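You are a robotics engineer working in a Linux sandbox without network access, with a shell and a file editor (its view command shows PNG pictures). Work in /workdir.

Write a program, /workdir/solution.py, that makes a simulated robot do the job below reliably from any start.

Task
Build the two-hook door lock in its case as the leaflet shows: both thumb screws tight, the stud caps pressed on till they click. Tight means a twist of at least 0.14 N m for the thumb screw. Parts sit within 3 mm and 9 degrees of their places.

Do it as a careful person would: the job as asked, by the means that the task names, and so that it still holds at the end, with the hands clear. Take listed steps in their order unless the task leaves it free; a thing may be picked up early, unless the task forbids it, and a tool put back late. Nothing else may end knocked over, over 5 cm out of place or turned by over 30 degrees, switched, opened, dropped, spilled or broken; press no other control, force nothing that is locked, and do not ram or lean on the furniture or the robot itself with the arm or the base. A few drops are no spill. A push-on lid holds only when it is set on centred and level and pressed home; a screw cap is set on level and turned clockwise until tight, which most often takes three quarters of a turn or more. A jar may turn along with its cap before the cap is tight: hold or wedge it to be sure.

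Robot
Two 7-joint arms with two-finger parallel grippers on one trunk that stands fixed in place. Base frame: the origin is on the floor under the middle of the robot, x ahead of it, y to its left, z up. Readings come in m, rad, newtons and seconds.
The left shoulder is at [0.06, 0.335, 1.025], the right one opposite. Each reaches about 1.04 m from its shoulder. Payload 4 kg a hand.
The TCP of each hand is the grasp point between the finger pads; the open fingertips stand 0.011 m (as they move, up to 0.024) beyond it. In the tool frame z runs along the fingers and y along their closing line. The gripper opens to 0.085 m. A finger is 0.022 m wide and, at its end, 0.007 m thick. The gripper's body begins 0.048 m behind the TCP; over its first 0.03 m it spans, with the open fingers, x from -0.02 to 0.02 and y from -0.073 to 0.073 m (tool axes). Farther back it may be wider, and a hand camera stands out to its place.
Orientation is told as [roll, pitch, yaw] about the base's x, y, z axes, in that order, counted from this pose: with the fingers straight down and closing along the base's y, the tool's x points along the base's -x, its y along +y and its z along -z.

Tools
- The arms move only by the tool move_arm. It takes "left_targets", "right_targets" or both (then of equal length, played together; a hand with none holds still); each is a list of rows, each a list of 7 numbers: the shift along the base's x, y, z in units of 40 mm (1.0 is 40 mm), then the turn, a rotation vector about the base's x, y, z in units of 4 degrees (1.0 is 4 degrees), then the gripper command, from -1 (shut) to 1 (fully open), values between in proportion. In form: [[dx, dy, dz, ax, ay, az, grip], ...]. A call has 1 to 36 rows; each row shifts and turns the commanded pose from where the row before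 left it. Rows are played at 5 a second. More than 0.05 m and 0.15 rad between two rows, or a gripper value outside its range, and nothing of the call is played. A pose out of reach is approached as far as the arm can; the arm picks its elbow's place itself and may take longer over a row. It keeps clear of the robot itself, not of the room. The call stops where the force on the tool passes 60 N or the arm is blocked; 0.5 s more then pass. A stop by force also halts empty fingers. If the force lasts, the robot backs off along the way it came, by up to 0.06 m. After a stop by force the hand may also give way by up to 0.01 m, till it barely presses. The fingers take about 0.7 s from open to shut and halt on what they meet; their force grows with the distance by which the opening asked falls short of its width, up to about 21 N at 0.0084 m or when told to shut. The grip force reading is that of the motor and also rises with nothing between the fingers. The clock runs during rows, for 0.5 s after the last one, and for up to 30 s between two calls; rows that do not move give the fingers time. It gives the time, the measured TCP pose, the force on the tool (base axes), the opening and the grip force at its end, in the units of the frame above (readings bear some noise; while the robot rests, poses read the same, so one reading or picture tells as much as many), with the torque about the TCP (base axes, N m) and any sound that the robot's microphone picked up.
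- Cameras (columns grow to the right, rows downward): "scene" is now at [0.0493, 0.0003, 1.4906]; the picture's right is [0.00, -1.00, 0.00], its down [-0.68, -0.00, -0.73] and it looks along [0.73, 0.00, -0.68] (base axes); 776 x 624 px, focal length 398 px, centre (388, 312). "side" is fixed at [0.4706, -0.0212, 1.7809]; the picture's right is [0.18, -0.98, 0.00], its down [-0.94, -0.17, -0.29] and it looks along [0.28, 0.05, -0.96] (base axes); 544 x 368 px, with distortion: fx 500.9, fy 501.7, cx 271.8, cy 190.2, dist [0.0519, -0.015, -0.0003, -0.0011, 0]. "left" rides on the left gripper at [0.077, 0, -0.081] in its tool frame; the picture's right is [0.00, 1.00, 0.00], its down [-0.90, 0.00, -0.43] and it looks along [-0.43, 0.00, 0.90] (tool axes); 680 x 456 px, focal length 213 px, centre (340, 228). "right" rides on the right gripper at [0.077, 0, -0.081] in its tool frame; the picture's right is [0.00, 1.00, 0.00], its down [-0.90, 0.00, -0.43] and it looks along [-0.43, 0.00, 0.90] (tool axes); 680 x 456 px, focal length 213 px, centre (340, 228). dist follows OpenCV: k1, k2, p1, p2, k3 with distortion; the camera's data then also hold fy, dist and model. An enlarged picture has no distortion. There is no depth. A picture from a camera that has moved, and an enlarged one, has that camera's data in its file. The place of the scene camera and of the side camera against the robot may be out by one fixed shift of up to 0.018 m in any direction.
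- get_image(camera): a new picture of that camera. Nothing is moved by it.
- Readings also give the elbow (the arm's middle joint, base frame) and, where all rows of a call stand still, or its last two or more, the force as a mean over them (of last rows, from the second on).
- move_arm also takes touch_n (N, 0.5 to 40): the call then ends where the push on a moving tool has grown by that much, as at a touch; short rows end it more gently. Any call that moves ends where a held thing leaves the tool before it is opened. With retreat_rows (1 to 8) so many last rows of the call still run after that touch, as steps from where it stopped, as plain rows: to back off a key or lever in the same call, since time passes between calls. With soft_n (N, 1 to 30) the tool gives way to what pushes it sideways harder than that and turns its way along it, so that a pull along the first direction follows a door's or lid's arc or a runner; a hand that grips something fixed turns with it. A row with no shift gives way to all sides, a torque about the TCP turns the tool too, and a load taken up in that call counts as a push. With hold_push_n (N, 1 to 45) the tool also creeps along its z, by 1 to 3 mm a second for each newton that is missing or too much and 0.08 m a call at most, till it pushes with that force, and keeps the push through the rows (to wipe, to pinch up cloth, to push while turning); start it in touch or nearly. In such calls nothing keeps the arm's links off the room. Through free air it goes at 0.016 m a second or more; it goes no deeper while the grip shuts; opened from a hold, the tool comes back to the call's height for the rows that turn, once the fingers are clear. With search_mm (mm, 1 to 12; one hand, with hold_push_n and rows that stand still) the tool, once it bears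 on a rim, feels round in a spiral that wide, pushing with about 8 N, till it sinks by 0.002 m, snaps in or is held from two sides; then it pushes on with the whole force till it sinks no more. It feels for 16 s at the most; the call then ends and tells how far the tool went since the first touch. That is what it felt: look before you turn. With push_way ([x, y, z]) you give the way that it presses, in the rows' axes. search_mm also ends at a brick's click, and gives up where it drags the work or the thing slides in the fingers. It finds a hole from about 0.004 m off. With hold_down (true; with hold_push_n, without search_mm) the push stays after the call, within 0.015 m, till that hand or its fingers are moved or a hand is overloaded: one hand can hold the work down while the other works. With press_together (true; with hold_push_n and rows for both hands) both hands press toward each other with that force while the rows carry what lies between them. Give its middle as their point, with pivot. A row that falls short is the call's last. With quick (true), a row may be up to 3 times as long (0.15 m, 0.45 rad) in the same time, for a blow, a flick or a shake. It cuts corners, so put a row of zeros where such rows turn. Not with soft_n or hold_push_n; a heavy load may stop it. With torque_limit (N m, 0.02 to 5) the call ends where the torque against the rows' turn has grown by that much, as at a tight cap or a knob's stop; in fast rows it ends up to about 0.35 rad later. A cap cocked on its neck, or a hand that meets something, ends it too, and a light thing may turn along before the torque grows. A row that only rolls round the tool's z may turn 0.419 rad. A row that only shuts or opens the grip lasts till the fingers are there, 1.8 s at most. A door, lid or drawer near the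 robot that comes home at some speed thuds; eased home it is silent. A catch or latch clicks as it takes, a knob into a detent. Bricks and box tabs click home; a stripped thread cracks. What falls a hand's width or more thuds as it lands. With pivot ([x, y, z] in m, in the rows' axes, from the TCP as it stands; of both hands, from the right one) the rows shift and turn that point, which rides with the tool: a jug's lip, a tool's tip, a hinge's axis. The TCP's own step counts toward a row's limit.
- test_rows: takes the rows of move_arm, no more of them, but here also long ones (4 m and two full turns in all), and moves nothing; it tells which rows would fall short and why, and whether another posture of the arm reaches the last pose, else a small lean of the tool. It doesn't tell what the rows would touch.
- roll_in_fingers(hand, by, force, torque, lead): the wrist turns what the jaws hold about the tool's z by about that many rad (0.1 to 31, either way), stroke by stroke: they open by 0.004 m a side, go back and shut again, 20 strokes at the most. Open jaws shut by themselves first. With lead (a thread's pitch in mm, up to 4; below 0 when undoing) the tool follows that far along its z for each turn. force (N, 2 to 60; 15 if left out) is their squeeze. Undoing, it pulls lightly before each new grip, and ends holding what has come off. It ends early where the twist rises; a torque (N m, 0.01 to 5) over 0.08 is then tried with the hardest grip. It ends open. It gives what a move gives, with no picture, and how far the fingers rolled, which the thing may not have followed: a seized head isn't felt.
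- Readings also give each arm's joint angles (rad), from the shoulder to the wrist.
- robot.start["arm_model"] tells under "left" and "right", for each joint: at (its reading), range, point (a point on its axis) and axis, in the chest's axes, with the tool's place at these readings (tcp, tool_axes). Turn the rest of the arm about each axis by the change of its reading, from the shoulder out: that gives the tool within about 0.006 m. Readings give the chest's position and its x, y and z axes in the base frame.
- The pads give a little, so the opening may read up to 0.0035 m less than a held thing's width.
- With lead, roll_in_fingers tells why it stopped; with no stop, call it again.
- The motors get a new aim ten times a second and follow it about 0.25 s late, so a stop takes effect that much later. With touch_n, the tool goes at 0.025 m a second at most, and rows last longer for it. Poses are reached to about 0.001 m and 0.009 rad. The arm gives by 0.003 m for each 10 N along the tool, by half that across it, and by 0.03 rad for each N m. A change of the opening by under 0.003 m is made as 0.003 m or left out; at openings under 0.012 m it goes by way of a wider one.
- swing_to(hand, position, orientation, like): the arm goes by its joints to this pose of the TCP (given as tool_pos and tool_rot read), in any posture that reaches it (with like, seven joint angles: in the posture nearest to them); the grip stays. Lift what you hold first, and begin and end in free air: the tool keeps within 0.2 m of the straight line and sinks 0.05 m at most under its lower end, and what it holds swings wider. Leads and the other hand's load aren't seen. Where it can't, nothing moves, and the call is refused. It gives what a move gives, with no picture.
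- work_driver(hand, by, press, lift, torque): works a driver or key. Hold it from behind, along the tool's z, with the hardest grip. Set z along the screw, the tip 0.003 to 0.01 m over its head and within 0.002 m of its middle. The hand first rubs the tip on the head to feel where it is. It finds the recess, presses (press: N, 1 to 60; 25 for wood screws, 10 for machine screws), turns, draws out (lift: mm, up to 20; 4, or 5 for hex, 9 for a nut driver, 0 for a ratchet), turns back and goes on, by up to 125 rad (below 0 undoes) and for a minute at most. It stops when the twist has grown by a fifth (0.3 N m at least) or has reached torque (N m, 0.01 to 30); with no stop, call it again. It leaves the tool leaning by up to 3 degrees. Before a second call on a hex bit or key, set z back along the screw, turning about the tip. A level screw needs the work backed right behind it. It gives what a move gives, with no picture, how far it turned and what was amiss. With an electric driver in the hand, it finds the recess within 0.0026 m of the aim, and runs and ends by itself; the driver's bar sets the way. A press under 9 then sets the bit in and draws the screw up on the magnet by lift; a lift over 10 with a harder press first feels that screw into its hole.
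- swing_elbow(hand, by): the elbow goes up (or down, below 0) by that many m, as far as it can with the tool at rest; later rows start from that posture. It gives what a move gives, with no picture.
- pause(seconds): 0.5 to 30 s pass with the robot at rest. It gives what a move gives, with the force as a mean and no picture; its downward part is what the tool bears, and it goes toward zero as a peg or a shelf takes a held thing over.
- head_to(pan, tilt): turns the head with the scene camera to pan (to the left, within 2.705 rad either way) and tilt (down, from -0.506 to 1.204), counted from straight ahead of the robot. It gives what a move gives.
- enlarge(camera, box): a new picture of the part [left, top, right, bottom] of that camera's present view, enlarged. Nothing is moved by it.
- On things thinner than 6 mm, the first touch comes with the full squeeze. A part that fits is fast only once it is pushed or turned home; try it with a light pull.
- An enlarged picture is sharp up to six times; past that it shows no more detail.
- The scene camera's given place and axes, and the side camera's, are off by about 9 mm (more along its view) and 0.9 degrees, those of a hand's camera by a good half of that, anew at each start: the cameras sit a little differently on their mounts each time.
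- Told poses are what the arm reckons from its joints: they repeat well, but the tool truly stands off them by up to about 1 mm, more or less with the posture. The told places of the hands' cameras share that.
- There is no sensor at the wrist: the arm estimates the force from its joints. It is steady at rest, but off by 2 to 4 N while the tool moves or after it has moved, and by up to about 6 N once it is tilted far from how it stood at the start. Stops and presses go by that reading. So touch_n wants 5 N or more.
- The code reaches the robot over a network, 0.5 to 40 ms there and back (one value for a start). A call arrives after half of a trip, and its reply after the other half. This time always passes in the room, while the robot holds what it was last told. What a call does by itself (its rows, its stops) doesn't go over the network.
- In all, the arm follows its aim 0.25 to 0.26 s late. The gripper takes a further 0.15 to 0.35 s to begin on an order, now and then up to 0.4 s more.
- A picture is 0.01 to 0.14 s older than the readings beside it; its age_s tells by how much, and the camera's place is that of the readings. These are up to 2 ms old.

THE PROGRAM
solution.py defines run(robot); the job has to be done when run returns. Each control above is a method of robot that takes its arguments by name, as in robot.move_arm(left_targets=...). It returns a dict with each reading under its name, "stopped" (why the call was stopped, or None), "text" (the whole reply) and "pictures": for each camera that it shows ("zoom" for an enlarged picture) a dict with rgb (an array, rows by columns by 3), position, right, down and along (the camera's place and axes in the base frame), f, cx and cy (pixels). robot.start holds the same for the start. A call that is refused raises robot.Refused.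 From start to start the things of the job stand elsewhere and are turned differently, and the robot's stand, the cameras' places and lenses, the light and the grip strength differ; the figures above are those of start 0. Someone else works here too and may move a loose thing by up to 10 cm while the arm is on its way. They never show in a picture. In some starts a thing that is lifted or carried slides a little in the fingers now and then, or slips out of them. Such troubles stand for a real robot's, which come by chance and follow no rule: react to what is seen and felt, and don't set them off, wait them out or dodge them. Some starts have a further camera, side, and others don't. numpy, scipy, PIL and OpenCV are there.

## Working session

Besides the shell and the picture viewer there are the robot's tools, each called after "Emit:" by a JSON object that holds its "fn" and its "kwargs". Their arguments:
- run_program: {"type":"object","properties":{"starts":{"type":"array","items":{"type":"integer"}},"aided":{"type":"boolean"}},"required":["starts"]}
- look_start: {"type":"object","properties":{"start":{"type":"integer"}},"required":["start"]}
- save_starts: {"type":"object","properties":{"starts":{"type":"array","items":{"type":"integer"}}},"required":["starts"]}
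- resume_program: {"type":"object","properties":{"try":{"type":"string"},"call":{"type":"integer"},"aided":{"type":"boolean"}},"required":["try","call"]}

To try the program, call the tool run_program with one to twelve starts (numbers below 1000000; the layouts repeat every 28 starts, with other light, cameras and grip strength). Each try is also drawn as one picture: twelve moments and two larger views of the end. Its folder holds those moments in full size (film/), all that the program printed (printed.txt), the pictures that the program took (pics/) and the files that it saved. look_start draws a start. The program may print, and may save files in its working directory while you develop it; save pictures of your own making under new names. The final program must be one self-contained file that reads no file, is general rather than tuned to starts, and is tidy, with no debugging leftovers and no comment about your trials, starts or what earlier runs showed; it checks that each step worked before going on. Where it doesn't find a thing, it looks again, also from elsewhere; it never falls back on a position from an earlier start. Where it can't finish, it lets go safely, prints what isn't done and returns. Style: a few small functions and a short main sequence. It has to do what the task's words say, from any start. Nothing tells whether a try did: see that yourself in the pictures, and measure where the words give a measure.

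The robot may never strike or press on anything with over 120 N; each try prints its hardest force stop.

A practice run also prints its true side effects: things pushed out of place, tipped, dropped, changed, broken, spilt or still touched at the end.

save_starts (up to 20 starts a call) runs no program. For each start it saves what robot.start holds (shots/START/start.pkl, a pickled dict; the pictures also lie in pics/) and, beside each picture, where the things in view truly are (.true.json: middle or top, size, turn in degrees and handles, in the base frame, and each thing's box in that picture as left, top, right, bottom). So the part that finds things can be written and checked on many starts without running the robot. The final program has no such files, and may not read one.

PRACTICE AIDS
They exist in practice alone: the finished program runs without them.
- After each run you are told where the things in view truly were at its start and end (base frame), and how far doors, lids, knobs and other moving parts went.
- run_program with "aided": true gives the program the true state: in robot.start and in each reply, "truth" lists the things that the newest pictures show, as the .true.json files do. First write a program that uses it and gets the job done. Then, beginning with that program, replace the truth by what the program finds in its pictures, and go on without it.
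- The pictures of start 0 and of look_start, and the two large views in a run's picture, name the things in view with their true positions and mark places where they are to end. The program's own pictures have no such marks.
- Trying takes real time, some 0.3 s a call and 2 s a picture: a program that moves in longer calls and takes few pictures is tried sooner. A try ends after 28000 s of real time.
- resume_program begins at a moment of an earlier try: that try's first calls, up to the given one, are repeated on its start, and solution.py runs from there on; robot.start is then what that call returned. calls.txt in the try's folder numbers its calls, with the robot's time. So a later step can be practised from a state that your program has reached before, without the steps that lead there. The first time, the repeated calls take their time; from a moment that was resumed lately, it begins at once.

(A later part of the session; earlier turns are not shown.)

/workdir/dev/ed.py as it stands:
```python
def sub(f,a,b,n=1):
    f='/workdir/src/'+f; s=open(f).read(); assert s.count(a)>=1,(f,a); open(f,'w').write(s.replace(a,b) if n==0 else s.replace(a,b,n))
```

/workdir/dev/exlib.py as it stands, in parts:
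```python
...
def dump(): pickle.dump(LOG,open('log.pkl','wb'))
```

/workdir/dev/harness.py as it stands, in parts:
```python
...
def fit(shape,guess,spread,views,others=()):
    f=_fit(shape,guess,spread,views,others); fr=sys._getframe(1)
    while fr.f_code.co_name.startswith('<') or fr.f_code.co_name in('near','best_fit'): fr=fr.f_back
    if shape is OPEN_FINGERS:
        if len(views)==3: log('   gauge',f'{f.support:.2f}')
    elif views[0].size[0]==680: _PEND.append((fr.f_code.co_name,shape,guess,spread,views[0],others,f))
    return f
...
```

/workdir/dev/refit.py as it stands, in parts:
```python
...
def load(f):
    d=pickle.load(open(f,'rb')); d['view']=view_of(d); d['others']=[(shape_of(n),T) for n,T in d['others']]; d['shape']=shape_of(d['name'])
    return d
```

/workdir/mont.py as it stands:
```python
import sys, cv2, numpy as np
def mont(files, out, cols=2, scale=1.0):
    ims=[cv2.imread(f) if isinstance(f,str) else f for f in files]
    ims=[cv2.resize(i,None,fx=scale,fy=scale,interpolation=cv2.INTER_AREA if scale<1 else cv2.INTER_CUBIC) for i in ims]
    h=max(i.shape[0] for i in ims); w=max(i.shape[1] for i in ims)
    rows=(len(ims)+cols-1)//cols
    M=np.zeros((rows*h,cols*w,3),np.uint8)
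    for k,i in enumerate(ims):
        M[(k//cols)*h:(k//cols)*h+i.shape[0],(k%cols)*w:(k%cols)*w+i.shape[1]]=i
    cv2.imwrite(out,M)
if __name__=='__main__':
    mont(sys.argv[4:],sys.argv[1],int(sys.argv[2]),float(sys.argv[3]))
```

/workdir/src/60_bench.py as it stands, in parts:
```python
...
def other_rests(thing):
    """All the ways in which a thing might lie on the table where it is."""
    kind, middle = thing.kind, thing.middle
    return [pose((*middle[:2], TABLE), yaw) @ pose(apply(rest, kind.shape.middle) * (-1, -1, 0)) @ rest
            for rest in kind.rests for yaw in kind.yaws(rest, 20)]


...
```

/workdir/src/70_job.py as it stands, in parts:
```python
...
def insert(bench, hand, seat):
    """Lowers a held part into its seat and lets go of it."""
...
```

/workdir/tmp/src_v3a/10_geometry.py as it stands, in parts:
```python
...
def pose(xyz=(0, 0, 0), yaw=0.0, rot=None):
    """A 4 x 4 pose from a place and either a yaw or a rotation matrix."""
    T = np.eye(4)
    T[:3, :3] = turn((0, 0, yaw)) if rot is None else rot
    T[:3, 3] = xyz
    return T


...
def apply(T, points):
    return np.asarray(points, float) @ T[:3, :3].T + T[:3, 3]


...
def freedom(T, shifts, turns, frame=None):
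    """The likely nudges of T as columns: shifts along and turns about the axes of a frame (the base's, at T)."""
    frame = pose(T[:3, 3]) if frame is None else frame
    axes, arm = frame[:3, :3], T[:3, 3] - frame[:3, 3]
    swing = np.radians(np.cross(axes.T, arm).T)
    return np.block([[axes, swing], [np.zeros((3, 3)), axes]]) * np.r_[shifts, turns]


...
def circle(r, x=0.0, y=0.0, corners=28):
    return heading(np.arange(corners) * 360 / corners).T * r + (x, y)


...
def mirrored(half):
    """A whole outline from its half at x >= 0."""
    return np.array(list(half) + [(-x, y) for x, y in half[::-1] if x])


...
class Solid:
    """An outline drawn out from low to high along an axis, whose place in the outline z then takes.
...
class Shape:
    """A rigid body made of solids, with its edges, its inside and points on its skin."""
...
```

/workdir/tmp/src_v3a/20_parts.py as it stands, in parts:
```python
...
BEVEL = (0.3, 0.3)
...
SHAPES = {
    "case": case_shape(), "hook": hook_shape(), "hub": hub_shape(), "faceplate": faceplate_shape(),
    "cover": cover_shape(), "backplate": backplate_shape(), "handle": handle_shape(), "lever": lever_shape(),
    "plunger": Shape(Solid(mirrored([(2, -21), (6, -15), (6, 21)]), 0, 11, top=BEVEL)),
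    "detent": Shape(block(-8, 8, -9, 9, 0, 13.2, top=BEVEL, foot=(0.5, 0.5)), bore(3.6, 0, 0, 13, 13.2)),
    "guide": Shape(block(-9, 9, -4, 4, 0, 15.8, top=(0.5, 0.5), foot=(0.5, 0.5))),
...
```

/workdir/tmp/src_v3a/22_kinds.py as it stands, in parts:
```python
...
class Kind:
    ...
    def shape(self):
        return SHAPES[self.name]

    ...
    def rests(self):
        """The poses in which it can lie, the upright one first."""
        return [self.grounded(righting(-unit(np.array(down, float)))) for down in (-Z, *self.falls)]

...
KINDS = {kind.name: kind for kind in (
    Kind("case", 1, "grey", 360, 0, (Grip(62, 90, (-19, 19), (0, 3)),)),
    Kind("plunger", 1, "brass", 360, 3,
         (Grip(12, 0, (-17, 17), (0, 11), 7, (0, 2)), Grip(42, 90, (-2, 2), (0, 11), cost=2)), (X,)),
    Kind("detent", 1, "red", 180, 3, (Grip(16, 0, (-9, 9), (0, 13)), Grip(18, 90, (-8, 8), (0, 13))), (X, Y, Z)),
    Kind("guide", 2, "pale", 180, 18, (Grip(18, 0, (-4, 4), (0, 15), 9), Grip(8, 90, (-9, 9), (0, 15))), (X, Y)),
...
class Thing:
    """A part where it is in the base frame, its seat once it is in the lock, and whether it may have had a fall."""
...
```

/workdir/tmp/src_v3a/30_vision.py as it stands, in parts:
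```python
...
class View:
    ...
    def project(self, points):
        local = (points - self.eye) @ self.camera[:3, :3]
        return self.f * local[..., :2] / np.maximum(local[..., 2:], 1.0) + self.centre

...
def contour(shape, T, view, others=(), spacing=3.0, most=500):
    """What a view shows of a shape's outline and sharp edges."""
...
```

```bash
cd /workdir && grep -n -B12 -A14 "pop" runs/012_start4/log.txt | cut -c1-260 | head -120; grep -l "pop" runs/*/log.txt runs/*/printed.txt
```

```text
289-1256s c510 o91   picked right 14 open 13.5 cost 1.4 stance [ 528. -316.  801. -150.   -0.    0.] goal [569.  -67.2 781. ] [  -0.    -0.  -120.3]
290-1268s c514 o92    fit locate_in_hand cap 0.70 [-0.   0.2  0.2  0.  -0.  -0. ]
291-1268s c514 o92    and locate_in_hand cap 0.87 [-0.  -0.7  1.2  0.3 -0.   0. ]
292-1268s c515 o93    fit locate_lock cover 0.73 [-0.2  0.3 -2.1  0.  -0.   0.1]
293-1276s c521 o93    trimmed cap [-0.19  0.08 11.89 -0.19  0.03 -0.19] [-1.   0.  -1.1]
294-1278s c522 o93    touch cap [ 0.81  0.39  4.09 -0.19  0.03 -0.19] [-0.7 -1.3  0.2]
295-1280s c523 o93   text: move_arm heard: snap
296-1280s c523 o93   keys: {'heard': 'snap'}
297-1280s c523 o93    press cap [ 0.9   0.98  2.19  0.27 -0.43  0.1 ] [-9.8 -8.6 30.4]
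298-1297s c524 o93   text: move_arm the right tool went since the first touch: [0.0, 0.0, 0.0001]
299-1297s c524 o93   keys: {'the right tool went since the first touch': [0.0, 0.0, 0.0001]}
300-1297s c524 o93    search cap [ 0.66  0.85  2.29  0.21  0.14 -0.3 ] [0.4 0.4 6. ]
301:1298s c525 o93   text: move_arm heard: pop
302:1298s c525 o93   keys: {'heard': 'pop'}
303-1299s c527 o94    fit locate_in_hand cap 0.80 [-0.   0.2  0.1  0.   0.  -0. ]
304-1299s c527 o94    and locate_in_hand cap 0.87 [ 0.  -0.3  0.7  0.5  0.   0. ]
305-1299s c528 o95    fit locate_lock cover 0.85 [-2.3  1.2 -0.3  0.1  0.   1. ]
306-1306s c533 o95    trimmed cap [-0.21 -0.22 12.18  0.04 -0.11 -0.29] [-1.2 -1.7 -0.7]
307-1308s c534 o95    touch cap [ 0.89  0.58  3.98  0.04 -0.11 -0.29] [ 0.  -2.4 -0.9]
308-1310s c535 o95   text: move_arm heard: snap
309-1310s c535 o95   keys: {'heard': 'snap'}
310-1310s c535 o95    press cap [ 1.43  0.88  2.68  0.27 -0.22 -0.4 ] [-9.5 -9.6 30.4]
311-1326s c536 o95   text: move_arm the right tool went since the first touch: [0.0, 0.0001, 0.0]
312-1326s c536 o95   keys: {'the right tool went since the first touch': [0.0, 0.0001, 0.0]}
313-1326s c536 o95    search cap [ 1.19  0.83  2.68  0.15  0.12 -0.17] [-0.3  2.3  5.9]
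314-1326s c536 o95 TROUBLE the cap does not go in
315:1336s c539 o95   text: swing_to heard: pop
316:1336s c539 o95   keys: {'heard': 'pop'}
317-1338s c541 o96    fit locate_in_hand cap 0.31 [ 1.2  1.1 -0.2 -0.1  0.  -0. ]
318-1338s c541 o96    and locate_in_hand cap 0.54 [-0.4 -0.1 -2.5 -3.1  5.5 -0.2]
319-1361s c567 o96 CHECKPOINT 567 lock 18
320-1361s c567 o96 PICK cap [650.8 -57.9 740. ] [0. 0. 0.]
321-1366s c569 o97    fit locate cap 0.57 [-1.2 -2.   0.3  0.   0.   0.8]
322-1372s c573 o97   picked right 14 open 14.1 cost 1.4 stance [ 650.  -60.  802. -149.    0.    0.] goal [565.3 -65.4 781. ] [  -0.    -0.  -119.2]
323-1381s c577 o98    fit locate_in_hand cap 0.54 [ 0.   0.6  0.  -0.1  0.  -0. ]
324-1381s c577 o98    and locate_in_hand cap 0.72 [ 0.1 -1.   2.6  0.6 -0.   0.1]
325-1381s c578 o99    fit locate_lock cover 0.80 [ 4.  -0.9  0.3  0.1 -0.   0.6]
326-1391s c585 o99    trimmed cap [ 2.98  0.07 12.72  0.17 -0.13 -0.2 ] [-0.2  7.3  0.6]
327-1392s c586 o99    touch cap [ 2.49 -0.42 10.72  0.17 -0.41 -0.2 ] [-0.9  0.1 -0.3]
328-1393s c587 o99    press cap [ 1.99  2.75  3.52  0.8  -0.07 -0.19] [-3.7 -2.3 20.8]
329-1410s c588 o99   text: move_arm the right tool went since the first touch: [0.0006, -0.0005, -0.0001]
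330-1410s c588 o99   keys: {'the right tool went since the first touch': [0.0006, -0.0005, -0.0001]}
runs/012_start4/log.txt
runs/022_start17/log.txt
```

```bash
cd /workdir && grep -h -A3 "touch cap" runs/0{15,2}*/log.txt | cut -c1-200 | grep -v 'fit \|^--' ; grep -h "VERIFY cap" runs/0{15,2}*/log.txt; python mont.py tmp/caps.png 3 0.8 runs/022_start17/o112.jpg runs/022_start17/o117.jpg runs/022_start17/o116.jpg runs/022_start16/o110.jpg runs/022_start16/o115.jpg runs/022_start17/o109.jpg
```

```text
2628s c1251 o193    touch cap [ 0.4 -0.3  1.4 -0.   0.  -0.2] level -0.3
2629s c1252 o193   text: move_arm heard: snap
2629s c1252 o193    pressed True [ 1.2  0.  -1.  -0.3 -0.3 -0.2] [-10.4, -3.6, 31.1]
3079s c1510 o214    touch cap [ 0.2 -0.2  2.5  0.1 -0.2  0.2] level -0.2
3081s c1511 o214   text: move_arm heard: snap
3081s c1511 o214    pressed True [ 1.6  0.1 -4.5 -0.1 -0.4  0.4] [-8.4, -5.7, 25.9]
1612s c719 o131    touch cap [-0.2  0.4  1.7 -0.2 -0.1 -0.2] level -1.4
1613s c720 o131   text: move_arm heard: snap
1613s c720 o131    pressed True [-0.6  0.3 -0.8  0.1 -0.1 -0.2] [-10.6, -3.4, 29.6]
1650s c741 o136    touch cap [0.4 0.4 1.7 0.  0.2 0.4] level -1.2
1652s c742 o136   text: move_arm heard: snap
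1652s c742 o136    pressed True [ 0.5  0.3 -1.4  0.5  0.2  0.4] [-12.8, -2.2, 29.9]
2460s c1193 o175    touch cap [-0.  -0.1  1.8 -0.1 -0.  -0.3] level -0.6
2462s c1194 o175   text: move_arm heard: snap
2462s c1194 o175    pressed True [ 0.9  0.2 -2.2 -0.5 -0.4  0. ] [-8.2, -2.4, 30.2]
2503s c1216 o180    touch cap [-0.1  0.9  2.  -0.1  0.2  0.1] level -0.4
2505s c1217 o180   text: move_arm heard: snap
2505s c1217 o180    pressed True [ 0.8  0.5  0.5 -0.8  0.5 -0.3] [-10.2, -2.3, 30.6]
1627s c701 o108    touch cap [-0.1 -0.2  2.1 -0.  -0.1  0.2] level -0.2
1629s c702 o108   text: move_arm heard: snap
1629s c702 o108    pressed True [ 0.   0.   0.1 -0.2 -0.3  0.4] [-13.0, -7.2, 31.5]
1673s c725 o113    touch cap [ 0.9 -0.3  1.1 -0.  -0.1  0.3] level -0.0
1674s c726 o113   text: move_arm heard: snap
1674s c726 o113    pressed True [ 1.2 -0.5 -1.2 -0.4 -0.4  0.4] [-10.4, -5.4, 29.6]
1727s c780 o106    touch cap [-0.3  0.2  2.4  0.2 -0.1  0.1] level -0.8
1730s c782 o106    pressed False [-0.3 -0.7  1.3 -0.2 -0.4  0.2] [-14.7, -9.1, 42.2]
1739s c790 o108    touch cap [-0.3  0.3  2.3 -0.1  0.2  0.1] level -0.9
1741s c791 o108   text: move_arm heard: snap
1741s c791 o108    pressed True [-0.7  0.4  1.2 -0.3  0.   0. ] [-12.1, -7.5, 31.2]
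1777s c815 o113    touch cap [ 0.3 -0.4  2.7  0.   0.4 -0. ] level -0.6
1778s c816 o113   text: move_arm heard: snap
1778s c816 o113    pressed True [ 0.6 -0.1  0.3 -0.1  0.4 -0. ] [-10.7, -8.6, 29.9]
1696s c785 o110    touch cap [ 0.5 -0.4  2.6 -0.2 -0.2  0.1] level -0.1
1697s c786 o110   text: move_arm heard: snap
1697s c786 o110    pressed True [ 0.5 -0.3  1.4 -0.3 -0.4  0.1] [-10.1, -6.2, 32.6]
1700s c787 o110   text: move_arm heard: pop
1725s c806 o115    touch cap [ 0.6 -0.2  2.2 -0.1  0.  -0. ] level -0.1
1726s c807 o115   text: move_arm heard: snap
1726s c807 o115    pressed True [ 0.6  0.1 -0.  -0.2 -0.6  0.1] [-11.8, -6.3, 28.5]
2634s c1257 o195   VERIFY cap 0.95 [ 0.7 -0.5  0.8  0.   0.1  0. ] level [ 1.1 -0.5 -0. ]
3086s c1516 o216   VERIFY cap 0.87 [ 0.6 -0.3  0.8 -0.  -0.  -0. ] level [ 1.1 -0.3 -0. ]
1618s c725 o133   VERIFY cap 0.85 [-1.8  0.9  0.7  0.1  0.1  0.8] level [-2.2  0.9  0.8]
1657s c747 o138   VERIFY cap 0.92 [-1.   2.5  0.5  0.1 -0.   0.8] level [-0.8  2.5  0.8]
2467s c1199 o177   VERIFY cap 0.89 [ 0.9 -0.2  0.8 -0.  -0.  -0.3] level [ 1.5 -0.2 -0.5]
2510s c1222 o182   VERIFY cap 0.95 [ 0.6 -0.7  0.7 -0.1  0.  -0.4] level [ 0.  -1.1 -0.4]
1634s c707 o110   VERIFY cap 0.71 [-0.5 -0.5  0.7  0.   0.2  0. ] level [-0.9 -0.4 -0. ]
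1680s c731 o115   VERIFY cap 0.66 [ 0.4 -1.1  0.7  0.   0.  -0. ] level [ 1.  -1.1 -0. ]
1746s c796 o110   VERIFY cap 0.83 [ 0.1 -0.2  0.4  0.   0.1  0. ] level [ 0.3 -0.2  0. ]
1784s c821 o115   VERIFY cap 0.83 [-0.1  0.2  0.9  0.  -0.1  0.1] level [-0.6  0.2  0. ]
1703s c791 o112   VERIFY cap 0.70 [-0.7 -0.5  1.3  0.  -0.2  0.1] level [-1.4 -0.6  0.1]
1732s c812 o117   VERIFY cap 0.81 [-0.5  0.   0.6  0.1 -0.1  0.2] level [-0.7  0.   0.2]
```

View /workdir/tmp/caps.png

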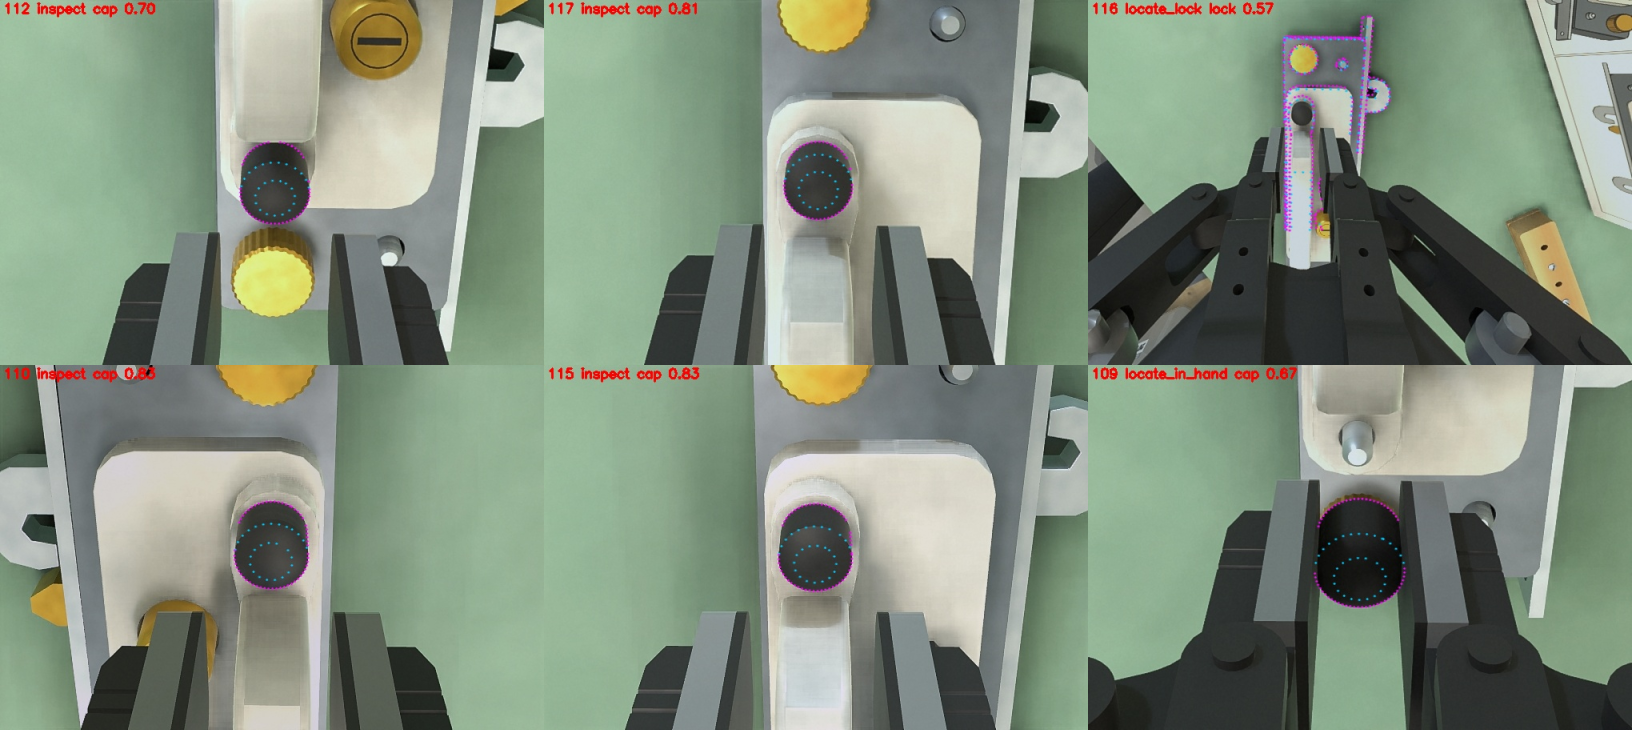

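```bash
cd /workdir; cat dev/refit.py; cat dev/lib.py; cat dev/ed.py; grep -H "fit locate plunger\|in_hand plunger\|inspect plunger" runs/0{15,2}*/log.txt | cut -c1-150 | head -70
```

```text
import sys,pickle,glob; sys.path.insert(0,'/workdir/dev')
from lib import *
def shape_of(n): return SHAPES[n] if isinstance(n,str) else Assembly([(SHAPES[k],T) for k,T in n])
def view_of(d): return View(cv2.imdecode(d['rgb'],1).astype(np.float32)/.7,d['f'],d['centre'],d['camera'],d['tool'],d['boxes'])
def load(f):
    d=pickle.load(open(f,'rb')); d['view']=view_of(d); d['others']=[(shape_of(n),T) for n,T in d['others']]; d['shape']=shape_of(d['name'])
    return d
import sys,glob,pickle,json,time,os
sys.path.insert(0,'/workdir')
for f in sorted(glob.glob('/workdir/src/*.py')): exec(compile(open(f).read(),f,'exec'))
from mont import mont
np.set_printoptions(suppress=True,linewidth=200,precision=2)
def told(p): return pose(np.array(p['position'])*1e3,rot=np.array([p['right'],p['down'],p['along']]).T)
def draw(v,items,im=None,r=12,others=()):
    im=v.rgb[:,:,::-1].clip(0,255).astype(np.uint8).copy() if im is None else im
    for shape,T in items:
        c=contour(shape,T,v,others,spacing=4,most=900)
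        for u,o in zip(v.project(c.points),c.outline): cv2.circle(im,tuple(np.round(u*16).astype(int)),r,(255,0,255) if o else (255,200,0),-1,cv2.LINE_AA,4)
    return im
NAMES={'lock case':'case','lock hook':'hook','guide block':'guide','drive hub':'hub','strike plunger':'plunger','detent block':'detent','drive bar':'bar','faceplate':'faceplate','lock cover':'cover','square spindle':'spindle','backplate':'backplate','key cylinder':'cylinder','thumb lever':'lever','pull handle':'handle','thumb screw':'screw','stud cap':'cap'}
def truth_pose(t):
    k=NAMES[t['name']]; s=SHAPES[k]
    return k,pose(np.array(t['centre'])*1e3,t['yaw'])@pose(-s.middle)
def truth(k):
    out={}
    for f in glob.glob(f'/workdir/shots/{k%28}/pics/*.true.json'):
        for t in json.load(open(f))['things']:
            if t['name'] in NAMES: out[tuple(t['centre'])]=truth_pose(t)+(t['tilt'],)
    return list(out.values())
def sub(f,a,b,n=1):
    f='/workdir/src/'+f; s=open(f).read(); assert s.count(a)>=1,(f,a); open(f,'w').write(s.replace(a,b) if n==0 else s.replace(a,b,n))
runs/015_start1/log.txt:231s c100 o7    fit locate plunger 0.46 [-0.3 -0.2 -0.   0.   0.  -0.5]
runs/015_start1/log.txt:243s c107 o8    fit locate_in_hand plunger 0.67 [-0.2  0.2 -0.1 -0.  -0.1 -0.6] | 0.61 [-0.4  0.1  0.2 -0.1 -0.5 -0.3] | 0.65 
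runs/015_start1/log.txt:253s c116 o11    fit inspect plunger 0.65 [ 0.4  0.2 -0.5 -0.2  0.6 -1. ] | 0.64 [ 0.6  0.2  0.   0.   0.  -1. ]
runs/015_start2/log.txt:126s c60 o3    fit locate plunger 0.76 [ 1.2 -1.1  0.2  0.   0.   0.8]
runs/015_start2/log.txt:180s c98 o4    fit locate plunger 0.66 [-2.5  2.   0.2  0.   0.   0.2] | 0.66 [-2.5  2.   0.2  0.   0.   0.2]
runs/015_start2/log.txt:195s c102 o5    fit locate plunger 0.75 [ 0.7 -0.4  0.2  0.   0.   0. ]
runs/015_start2/log.txt:214s c111 o6    fit locate_in_hand plunger 0.71 [ 0.1  0.2 -0.1  0.  -0.2 -0.7] | 0.75 [-0.1  0.3  0.2  0.1 -1.6 -0.6] | 0.68 
runs/015_start2/log.txt:225s c121 o9    fit inspect plunger 0.68 [ 0.4  0.4 -0.4 -0.1  0.4 -1.1] | 0.67 [ 0.5  0.4  0.   0.   0.  -1.1]
runs/015_start6/log.txt:81s c43 o1    fit locate plunger 0.58 [ 0.2  3.4  0.5  0.   0.  -0.1]
runs/015_start6/log.txt:100s c52 o2    fit locate_in_hand plunger 0.58 [ 0.7  0.   0.  -0.  -0.1  0.1] | 0.59 [ 0.2  0.   0.6 -0.1 -0.9  0.1] | 0.58 [
runs/015_start6/log.txt:111s c61 o5    fit inspect plunger 0.61 [-0.1 -0.3  0.4 -0.1  0.3  0.1] | 0.57 [-0.3 -0.3  0.   0.   0.   0.1]
runs/015_start8/log.txt:123s c60 o3    fit locate plunger 0.48 [ 0.2 -0.  -0.   0.   0.  -0.3]
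runs/015_start8/log.txt:139s c69 o4    fit locate_in_hand plunger 0.59 [ 0.5  0.4  0.   0.  -0.   0.6] | 0.59 [-0.4  0.4  0.9 -0.5 -0.4 -0.4] | 0.52 [
runs/015_start8/log.txt:150s c79 o7    fit inspect plunger 0.60 [-0.3  0.1  0.4  1.8  0.2 -0.7] | 0.51 [-0.3 -0.2  0.   0.   0.  -0.6]
runs/020_start0/log.txt:970s c535 o38    fit locate plunger 0.76 [ 0.4 -0.3  0.2  0.   0.  -0.4]
runs/020_start0/log.txt:1028s c574 o39    fit locate plunger 0.71 [ 0.9  0.4  0.2  0.   0.  -0. ] | 0.72 [ 0.9  0.4  0.2  0.   0.  -0.1]
runs/020_start0/log.txt:1071s c588 o41    fit locate plunger 0.72 [-0.4 -0.3  0.1  0.   0.  -0.1] | 0.72 [-0.4 -0.3  0.1  0.   0.  -0.1]
runs/022_start14/log.txt:146s c83 o3    fit locate plunger 0.68 [-1.8  0.4 -0.1  0.   0.   0.3]
runs/022_start14/log.txt:170s c96 o4    fit locate_in_hand plunger 0.68 [-0.5  0.2 -0.   0.1 -0.1 -0.7] | 0.64 [-0.8  0.2  0.4  0.1 -0.6 -0.6] | 0.51 
runs/022_start14/log.txt:179s c105 o7    fit inspect plunger 0.53 [ 0.7 -0.1 -0.5 -0.2  0.4 -0. ] | 0.53 [ 1.  -0.1  0.   0.   0.  -0. ]
runs/022_start15/log.txt:144s c81 o3    fit locate plunger 0.48 [-1.8  0.  -0.4  0.   0.   0.5] | 0.61 [  4.1   0.2   5.9  -1.2 -90.   -0.1]
runs/022_start15/log.txt:176s c111 o4    fit locate plunger 0.48 [-0.7  0.2 -0.3  0.   0.   0.9] | 0.56 [-5.9 -0.1 -6.2  1.  90.   0.4]
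runs/022_start15/log.txt:230s c146 o6    fit locate plunger 0.50 [-0.3  0.  -0.3  0.   0.   0.2] | 0.59 [  5.6   0.2   6.2  -1.  -90.   -0.4]
runs/022_start15/log.txt:258s c173 o7    fit locate plunger 0.48 [-0.5  0.1 -0.3  0.  -0.   1.2] | 0.53 [-5.6 -0.3 -6.2  0.8 90.   0.7]
runs/022_start15/log.txt:370s c228 o13    fit locate plunger 0.52 [-2.2 -0.9 -0.4  0.   0.   0.7] | 0.54 [-2.1 -0.9 -0.3  0.   0.   1. ]
runs/022_start15/log.txt:623s c363 o27    fit locate plunger 0.51 [ 0.3 -0.1 -0.3  0.   0.  -0.2] | 0.59 [  6.1   0.1   6.2  -0.5 -90.   -0.7]
runs/022_start15/log.txt:655s c393 o28    fit locate plunger 0.45 [-1.   0.3 -0.2 -0.  -0.   1.3] | 0.55 [-6.1 -0.1 -6.1  0.9 90.   0.3]
runs/022_start15/log.txt:730s c451 o30    fit locate plunger 0.50 [ 0.1 -0.1 -0.3  0.   0.   0.3] | 0.61 [  5.9   0.2   6.1  -0.9 -90.   -0.3]
runs/022_start15/log.txt:837s c505 o36    fit locate plunger 0.48 [-1.9 -2.  -0.4  0.   0.   0.6] | 0.57 [  3.9  -1.8   6.   -1.2 -90.   -0.1]
runs/022_start15/log.txt:1020s c590 o50    fit locate plunger 0.51 [-0.6  0.3 -0.3  0.   0.   1.3] | 0.54 [-5.8 -0.1 -6.2  0.7 90.   0.6]
runs/022_start15/log.txt:1094s c647 o52    fit locate plunger 0.50 [-0.1 -0.1 -0.3  0.   0.  -0. ] | 0.60 [  5.8   0.2   6.2  -0.7 -90.   -0.6]
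runs/022_start16/log.txt:289s c180 o7    fit locate plunger 0.64 [ 0.4 -0.4 -0.   0.   0.   0.7]
runs/022_start16/log.txt:310s c192 o8    fit locate_in_hand plunger 0.66 [ 0.3 -0.2 -0.1  0.  -0.3  0.7] | 0.67 [ 0.2  0.2 -0.   0.  -1.1 -0.6] | 0.65
runs/022_start16/log.txt:318s c200 o11    fit inspect plunger 0.61 [ 0.6  0.3 -0.3 -0.1  0.5  0.1] | 0.61 [0.7 0.3 0.  0.  0.  0.2]
runs/022_start17/log.txt:143s c80 o3    fit locate plunger 0.73 [-0.1 -0.1  0.   0.   0.   0.4]
runs/022_start17/log.txt:162s c90 o4    fit locate_in_hand plunger 0.67 [-0.3 -0.2 -0.   0.  -0.1  0.7] | 0.67 [-0.6 -0.2  0.4  0.  -0.7  0.7] | 0.63 
runs/022_start17/log.txt:171s c98 o7    fit inspect plunger 0.67 [-0.2 -0.1 -0.4  0.1  0.5  0.2] | 0.66 [-0.1 -0.1  0.   0.   0.   0.2]
```

```bash
cd /workdir && cat > dev/t_pl.py <<'E'
from refit import *
fs=['015_start1/f007','015_start2/f003','015_start6/f001','015_start8/f003','022_start14/f003','022_start16/f007','022_start17/f003','022_start15/f013']
outs=[]
for k,f in enumerate(fs):
    d=load(f'/workdir/runs/{f}.pkl'); v=d['view']; sh=SHAPES['plunger']
    px=v.project(apply(d['found'],sh.corners)); lo=np.maximum(px.min(0)-15,0).astype(int); hi=np.minimum(px.max(0)+15,v.size).astype(int)
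    z=460/max(hi-lo)
    im=cv2.resize(v.rgb[lo[1]:hi[1],lo[0]:hi[0],::-1].clip(0,255).astype(np.uint8),None,fx=z,fy=z,interpolation=cv2.INTER_CUBIC)
    c=contour(sh,d['found'],v,d['others'],spacing=5,most=900)
    for u,o in zip(v.project(c.points),c.outline): cv2.circle(im,tuple(np.round(((u-lo+.5)*z-.5)*16).astype(int)),14,(255,0,255) if o else (255,0,0),-1,cv2.LINE_AA,4)
    can=np.zeros((462,462,3),np.uint8); can[:im.shape[0],:im.shape[1]]=im; outs.append(can)
cv2.imwrite('/workdir/tmp/pl.png',np.vstack([np.hstack(outs[:4]),np.hstack(outs[4:])]))
E
cd dev && python t_pl.py; grep -h -A8 '"strike plunger"' ../shots/0/pics/*scene*.true.json | head -30
```

```text
{"time_s": 0.0, "things": [{"name": "lock case", "centre": [0.752, 0.008, 0.754], "size": [0.22, 0.062, 0.029], "yaw": -94.0, "tilt": 0, "foot_top_z": [0.74, 0.769], "box": [333, 316, 420, 341]}, {"name": "lock hook", "centre": [0.619, 0.213, 0.748], "size": [0.032, 0.07, 0.017], "yaw": -76.0, "tilt": 0, "foot_top_z": [0.74, 0.757], "box": [282, 360, 298, 385]}, {"name": "guide block", "centre": [0.598, 0.067, 0.748], "size": [0.018, 0.008, 0.016], "yaw": 54.0, "tilt": 0, "foot_top_z": [0.74, 0.756], "box": [347, 373, 356, 382]}, {"name": "lock hook", "centre": [0.707, 0.395, 0.748], "size": [0.032, 0.07, 0.017], "yaw": 4.0, "tilt": 0, "foot_top_z": [0.74, 0.757], "box": [207, 343, 234, 352]}, {"name": "guide block", "centre": [0.683, 0.174, 0.748], "size": [0.018, 0.008, 0.016], "yaw": -177.0, "tilt": 0, "foot_top_z": [0.74, 0.756], "box": [308, 346, 312, 355]}, {"name": "drive hub", "centre": [0.541, 0.234, 0.748], "size": [0.024, 0.035, 0.017], "yaw": 137.0, "tilt": 0, "foot_top_z": [0.74, 0.757], "box": [268, 394, 281, 407]}, {"name": "strike plunger", "centre": [0.586, 0.359, 0.745], "size": [0.012, 0.042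, 0.011], "yaw": 170.0, "tilt": 0, "foot_top_z": [0.74, 0.751], "box": [213, 380, 233, 389]}, {"name": "detent block", "centre": [0.564, 0.411, 0.747], "size": [0.016, 0.018, 0.014], "yaw": -107.0, "tilt": 0, "foot_top_z": [0.74, 0.754], "box": [190, 387, 203, 399]}, {"name": "drive bar", "centre": [0.743, 0.239, 0.753], "size": [0.14, 0.013, 0.006], "yaw": -90.0, "tilt": 0, "foot_top_z": [0.75, 0.756], "box": [259, 329, 315, 335]}, {"name": "faceplate", "centre": [0.612, -0.102, 0.749], "size": [0.25, 0.03, 0.018], "yaw": -92.0, "tilt": 0, "foot_top_z": [0.74, 0.758], "box": [371, 365, 480, 380]}, {"name": "lock cover", "centre": [0.825, 0.248, 0.764], "size": [0.22, 0.058, 0.028], "yaw": 90.0, "tilt": 0, "foot_top_z": [0.75, 0.778], "box": [246, 302, 330, 319]}, {"name": "square spindle", "centre": [0.835, -0.305, 0.765], "size": [0.008, 0.008, 0.043], "yaw": -90.0, "tilt": 0, "foot_top_z": [0.744, 0.787]}, {"name": "backplate", "centre": [0.767, -0.224, 0.744], "size": [0.152, 0.048, 0.009], "yaw": -104.0, "tilt": 0, "foot_top_z": [0.74, 0.749], "box": [436, 314, 496, 337]}, {"name": "key cylinder", "centre": [0.604, -0.307, 0.751], "size": [0.017, 0.017, 0.022], "yaw": 158.0, "tilt": 0, "foot_top_z": [0.74, 0.762], "box": [508, 367, 518, 378]}, {"name": "thumb lever", "centre": [0.705, -0.384, 0.748], "size": [0.04, 0.019, 0.016], "yaw": 175.0, "tilt": 0, "foot_top_z": [0.74, 0.756], "box": [528, 333, 537, 349]}, {"name": "pull handle", "centre": [0.679, -0.191, 0.761], "size": [0.142, 0.018, 0.042], "yaw": 105.0, "tilt": 0, "foot_top_z": [0.74, 0.782], "box": [431, 335, 485, 360]}]}
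```

View /workdir/tmp/pl.png

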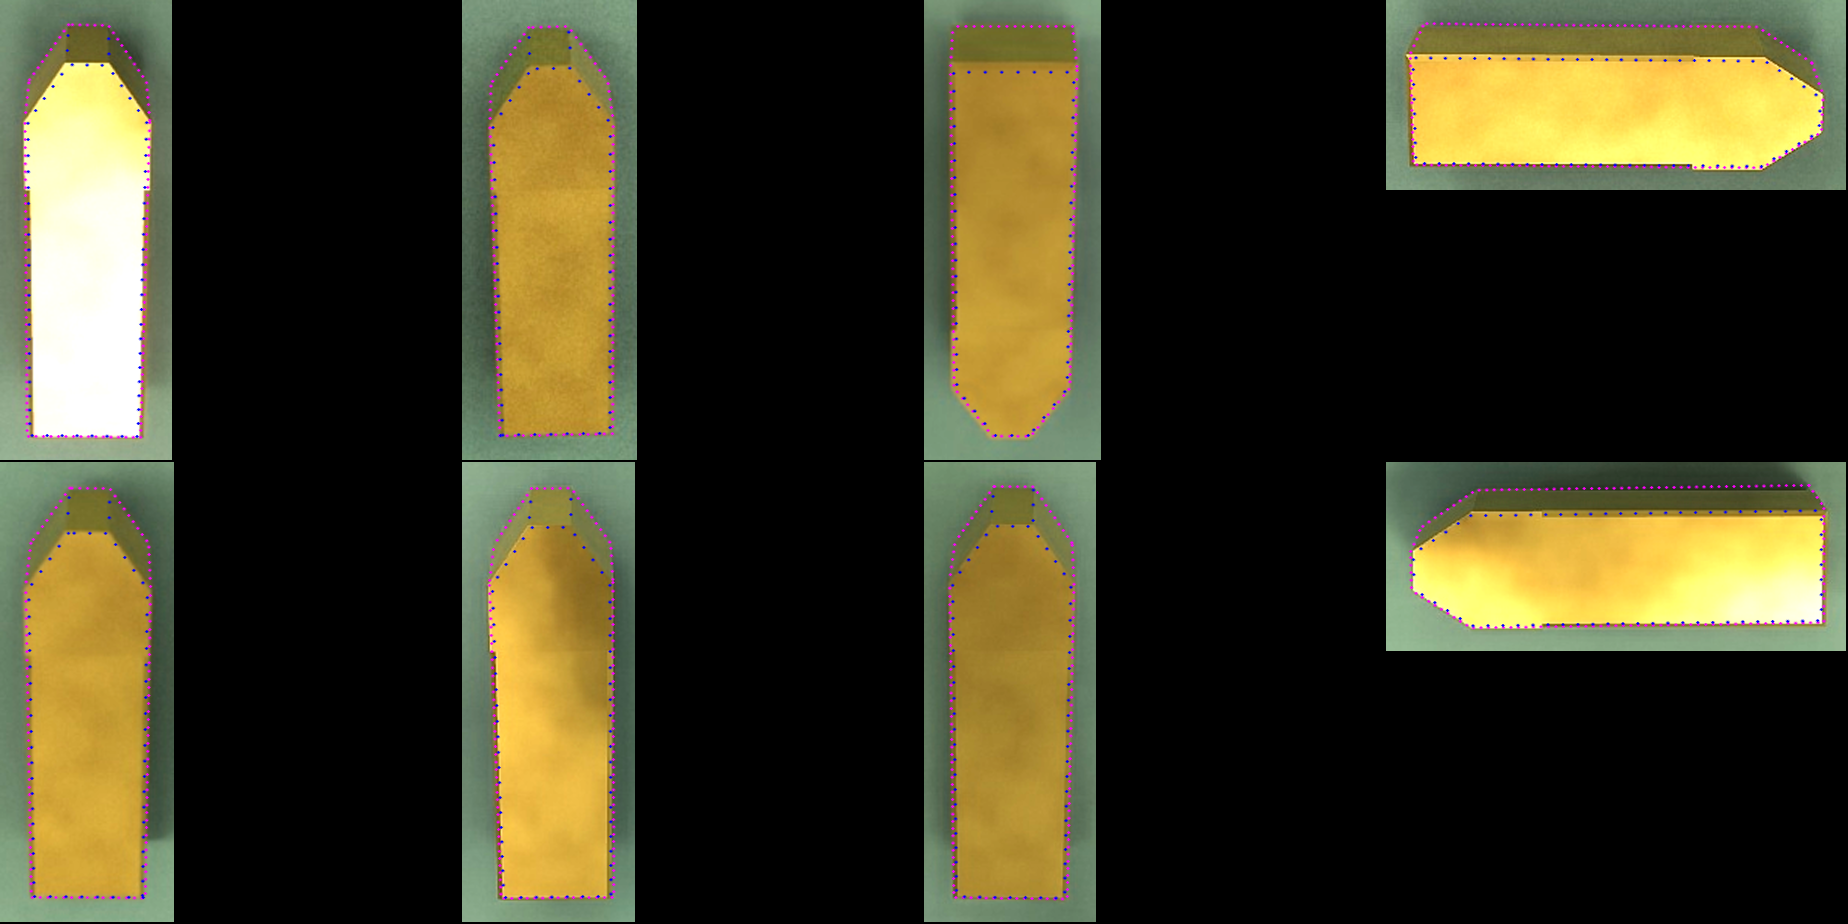

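```bash
cd /workdir && cat dev/t_fall.py; ls runs; grep -c "fit locate " runs/0{15,18,19,20,21,22}*/log.txt; cat dev/exp4.py
```

```text
import sys; sys.path.insert(0,'/workdir/dev')
from mock import *
import mock
# every kind in every fallen rest at a few places: can it be examined and fetched?
mock.CHECK=True
rng=np.random.default_rng(int(sys.argv[1]))
for name in sys.argv[2:] or [n for n,k in KINDS.items() if k.falls]:
    kind=KINDS[name]; idx=[p[0] for p in LEAFLET].index(name)
    for ri,rest in enumerate(kind.rests[1:],1):
      for rep in range(2):
        G.update(k=3,out=[]); r=Fake(); b=Bench(r); get_ready(b); b.survey(); b.site=pose((600,0,TABLE),100)
        case=named(b.things,'case')[0]; case.pose,case.seat=b.site,np.eye(4)
        for n,*s in LEAFLET[:idx]:
            t=named(b.loose,n)[0]; t.seat=pose(s); t.pose=b.site@t.seat
        t=named(b.loose,name)[0]
        for o in named(b.loose,name)[1:]: b.things.remove(o)
        spots,c=clear_spots(b.table,kind,rest,b.taken(t)); t.pose=spots[rng.choice(np.flatnonzero(c<3))]@pose(); t0=time.time()
        ex=best_plan(b.hands,t,[t.pose],[0],b.obstacles(t)) is not None; at=t.pose[:2,3].round()
        try: fit_part(b,*LEAFLET[idx]); res='ok'
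        except Trouble as e: res=str(e)
        print(name,ri,at,'' if ex else 'NOEXAM',res,' '.join(G['out']),f'{time.time()-t0:.0f}s',r.hits-{('stand','spindle')} or '')
002_start0
003_start0
004_start0
005_start0
005_start1
005_start2
005_start3
006_start0
006_start1
006_start2
006_start3
007_start0
007_start1
007_start10
007_start13
007_start2
007_start3
007_start4
007_start5
007_start6
007_start7
007_start8
007_start9
008_start0
009_start3
009_start4
010_start1
010_start2
010_start3
010_start4
011_start3
012_start1
012_start2
012_start3
012_start4
013_start1
014_start1
015_start1
015_start2
015_start6
015_start8
016_start8
017_start6
018_start6
019_start6
020_start0
020_start1
020_start2
020_start3
021_start13
021_start8
022_start14
022_start15
022_start16
022_start17
runs/015_start1/log.txt:58
runs/015_start2/log.txt:35
runs/015_start6/log.txt:25
runs/015_start8/log.txt:51
runs/018_start6/log.txt:0
runs/019_start6/log.txt:0
runs/020_start0/log.txt:37
runs/020_start1/log.txt:39
runs/020_start2/log.txt:44
runs/020_start3/log.txt:30
runs/021_start13/log.txt:0
runs/021_start8/log.txt:0
runs/022_start14/log.txt:20
runs/022_start15/log.txt:51
runs/022_start16/log.txt:29
runs/022_start17/log.txt:28
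_DROPS={0:['screw','cap','handle','guide','spindle','cylinder','plunger'],
        1:['cylinder','screw','spindle','detent','cap','lever','handle'],
        2:['guide','handle','screw','cap','hook','spindle','hub'],
        3:['cap','detent','lever','cylinder','screw','guide','faceplate']}
_rng=np.random.default_rng(start_no())
def _truth(b,name,tag):
    key={'handle':'pull handle','spindle':'spindle','cap':'stud cap'}.get(name,name)
    for h in sorted(b.hands,key=lambda h:h.tool[2,3])[:1]:
        T=h.robot.get_image(camera=h.side).get('truth') or []; T=T.get('things',T) if isinstance(T,dict) else T
        log('TRUTH',tag,[(np.round(np.array(t['centre'])*1e3).tolist(),t['yaw'],t['tilt']) for t in T if key in t['name'] and 'centre' in t])
def _drop(b,name):
    if _D.get('done')==name: return
    thing=min([t for t in named(b.loose,name) if t.upright],key=lambda t:t.middle[0])
    hand=b.pick(thing,[thing.pose],[0]).hand
    spots,c=clear_spots(b.table,thing.kind,thing.kind.rests[0],b.taken()); d=spots[:,:2,3]-hand.tool[:2,3]
    to=spots[np.argmin(c+norm(d,axis=1)/60+(np.abs(spots[:,0,3]-640)>70)*9+(norm(spots[:,:2,3]-hand.shoulder[:2],axis=1)>680)*9),:2,3]
    s=hand.stance(hand.tool); way=unit(np.array([0,_rng.choice([-1,1])])+_rng.normal(size=2)*.2)
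    b.travel(hand,tool_pose(*(to-way*35),s[2]+15,s[3],*((25,0) if name in('handle',) else (s[4]+25,10))) @ pose() if name not in('handle','faceplate') else tool_pose(*(to-way*35),s[2]+15,s[3],0,28))
    hand.load=None; hand.asked=min(85,hand.opening+25); _D['done']=name
    hand.play([np.r_[way*14,0,0,0,0]]*4+[np.r_[0,0,20,0,0,0]]*2); _truth(b,name,'dropped')
    raise Trouble('staged drop')
_D={}
def _stand(b,name):
    _drop(b,name)
    if sum(t.kind.name==name for t in b.things)<KINDS[name].count: raise Trouble('not found')
    for thing in [t for t in b.loose if t.fallen and t.kind.grips]:
        for _ in range(4):
            if thing.upright:
                b.locate(b.approach(thing,[thing.pose],[0],b.hands,45).hand,thing); _truth(b,thing.kind.name,'checked '+sp(thing.pose))
                if thing.upright: thing.fallen=False; break
            b.shift(thing,*b.stopovers(thing,pose((600,0,TABLE+30),90)))
def run(robot):
    global TRIES; TRIES=5; t=_tm.time()
    r=_Robot(robot); b=Bench(r)
    try:
        persist(b,get_ready); persist(b,Bench.survey)
        for name in _DROPS[start_no()%4]:
            if _T[0]<1500: log('RESULT',name,persist(b,_stand,name))
    except Exception: log(traceback.format_exc())
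    log('END real',round(_tm.time()-t),'cpu',round(_tm.process_time()))
```

```bash
cd /workdir && python - <<'E'
import sys; sys.path.insert(0,'dev')
from ed import sub
sub('20_parts.py','''Shape(Solid(mirrored([(2, -21), (6, -15), (6, 21)]), 0, 11, top=BEVEL)),''','''Shape(Solid(mirrored([(2.4, -21.2), (6.3, -15), (6.3, -8.1), (6, -8), (6, 21)]), 0, 11, top=(0.5, 0.5))),''')
E
cat > dev/t_rest.py <<'E'
from refit import *
from multiprocessing import Pool
def job(f):
    d=load(f)
    if d['who']!='locate' or not KINDS[d['name']].falls: return
    kind=KINDS[d['name']]; v=d['view']; shape=kind.shape; t=Thing(kind,d['found'])
    def near(guess):
        return fit(shape,guess,freedom(guess,(2.5,2.5,.3),(0,0,5),pose(apply(guess,shape.middle))),[v],d['others'])
    fits=[near(d['found'])]+[near(g) for g in other_rests(t)]
    return f,d['name'],[(x.pose,x.support,x.length) for x in fits]
if __name__=='__main__':
    fs=sorted(glob.glob('/workdir/runs/0[12][025]_start*/f*.pkl')); fs=[f for f in fs if f.split('/')[-2][:3] in('015','020','022')]
    with Pool(2) as p: R=[r for r in p.map(job,fs,4) if r]
    pickle.dump(R,open('/workdir/tmp/rests.pkl','wb')); print(len(R))
E
cd dev && time OMP_NUM_THREADS=1 python t_rest.py
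```

```text
392
real	4m58.684s
user	8m56.940s
sys	0m49.889s
```

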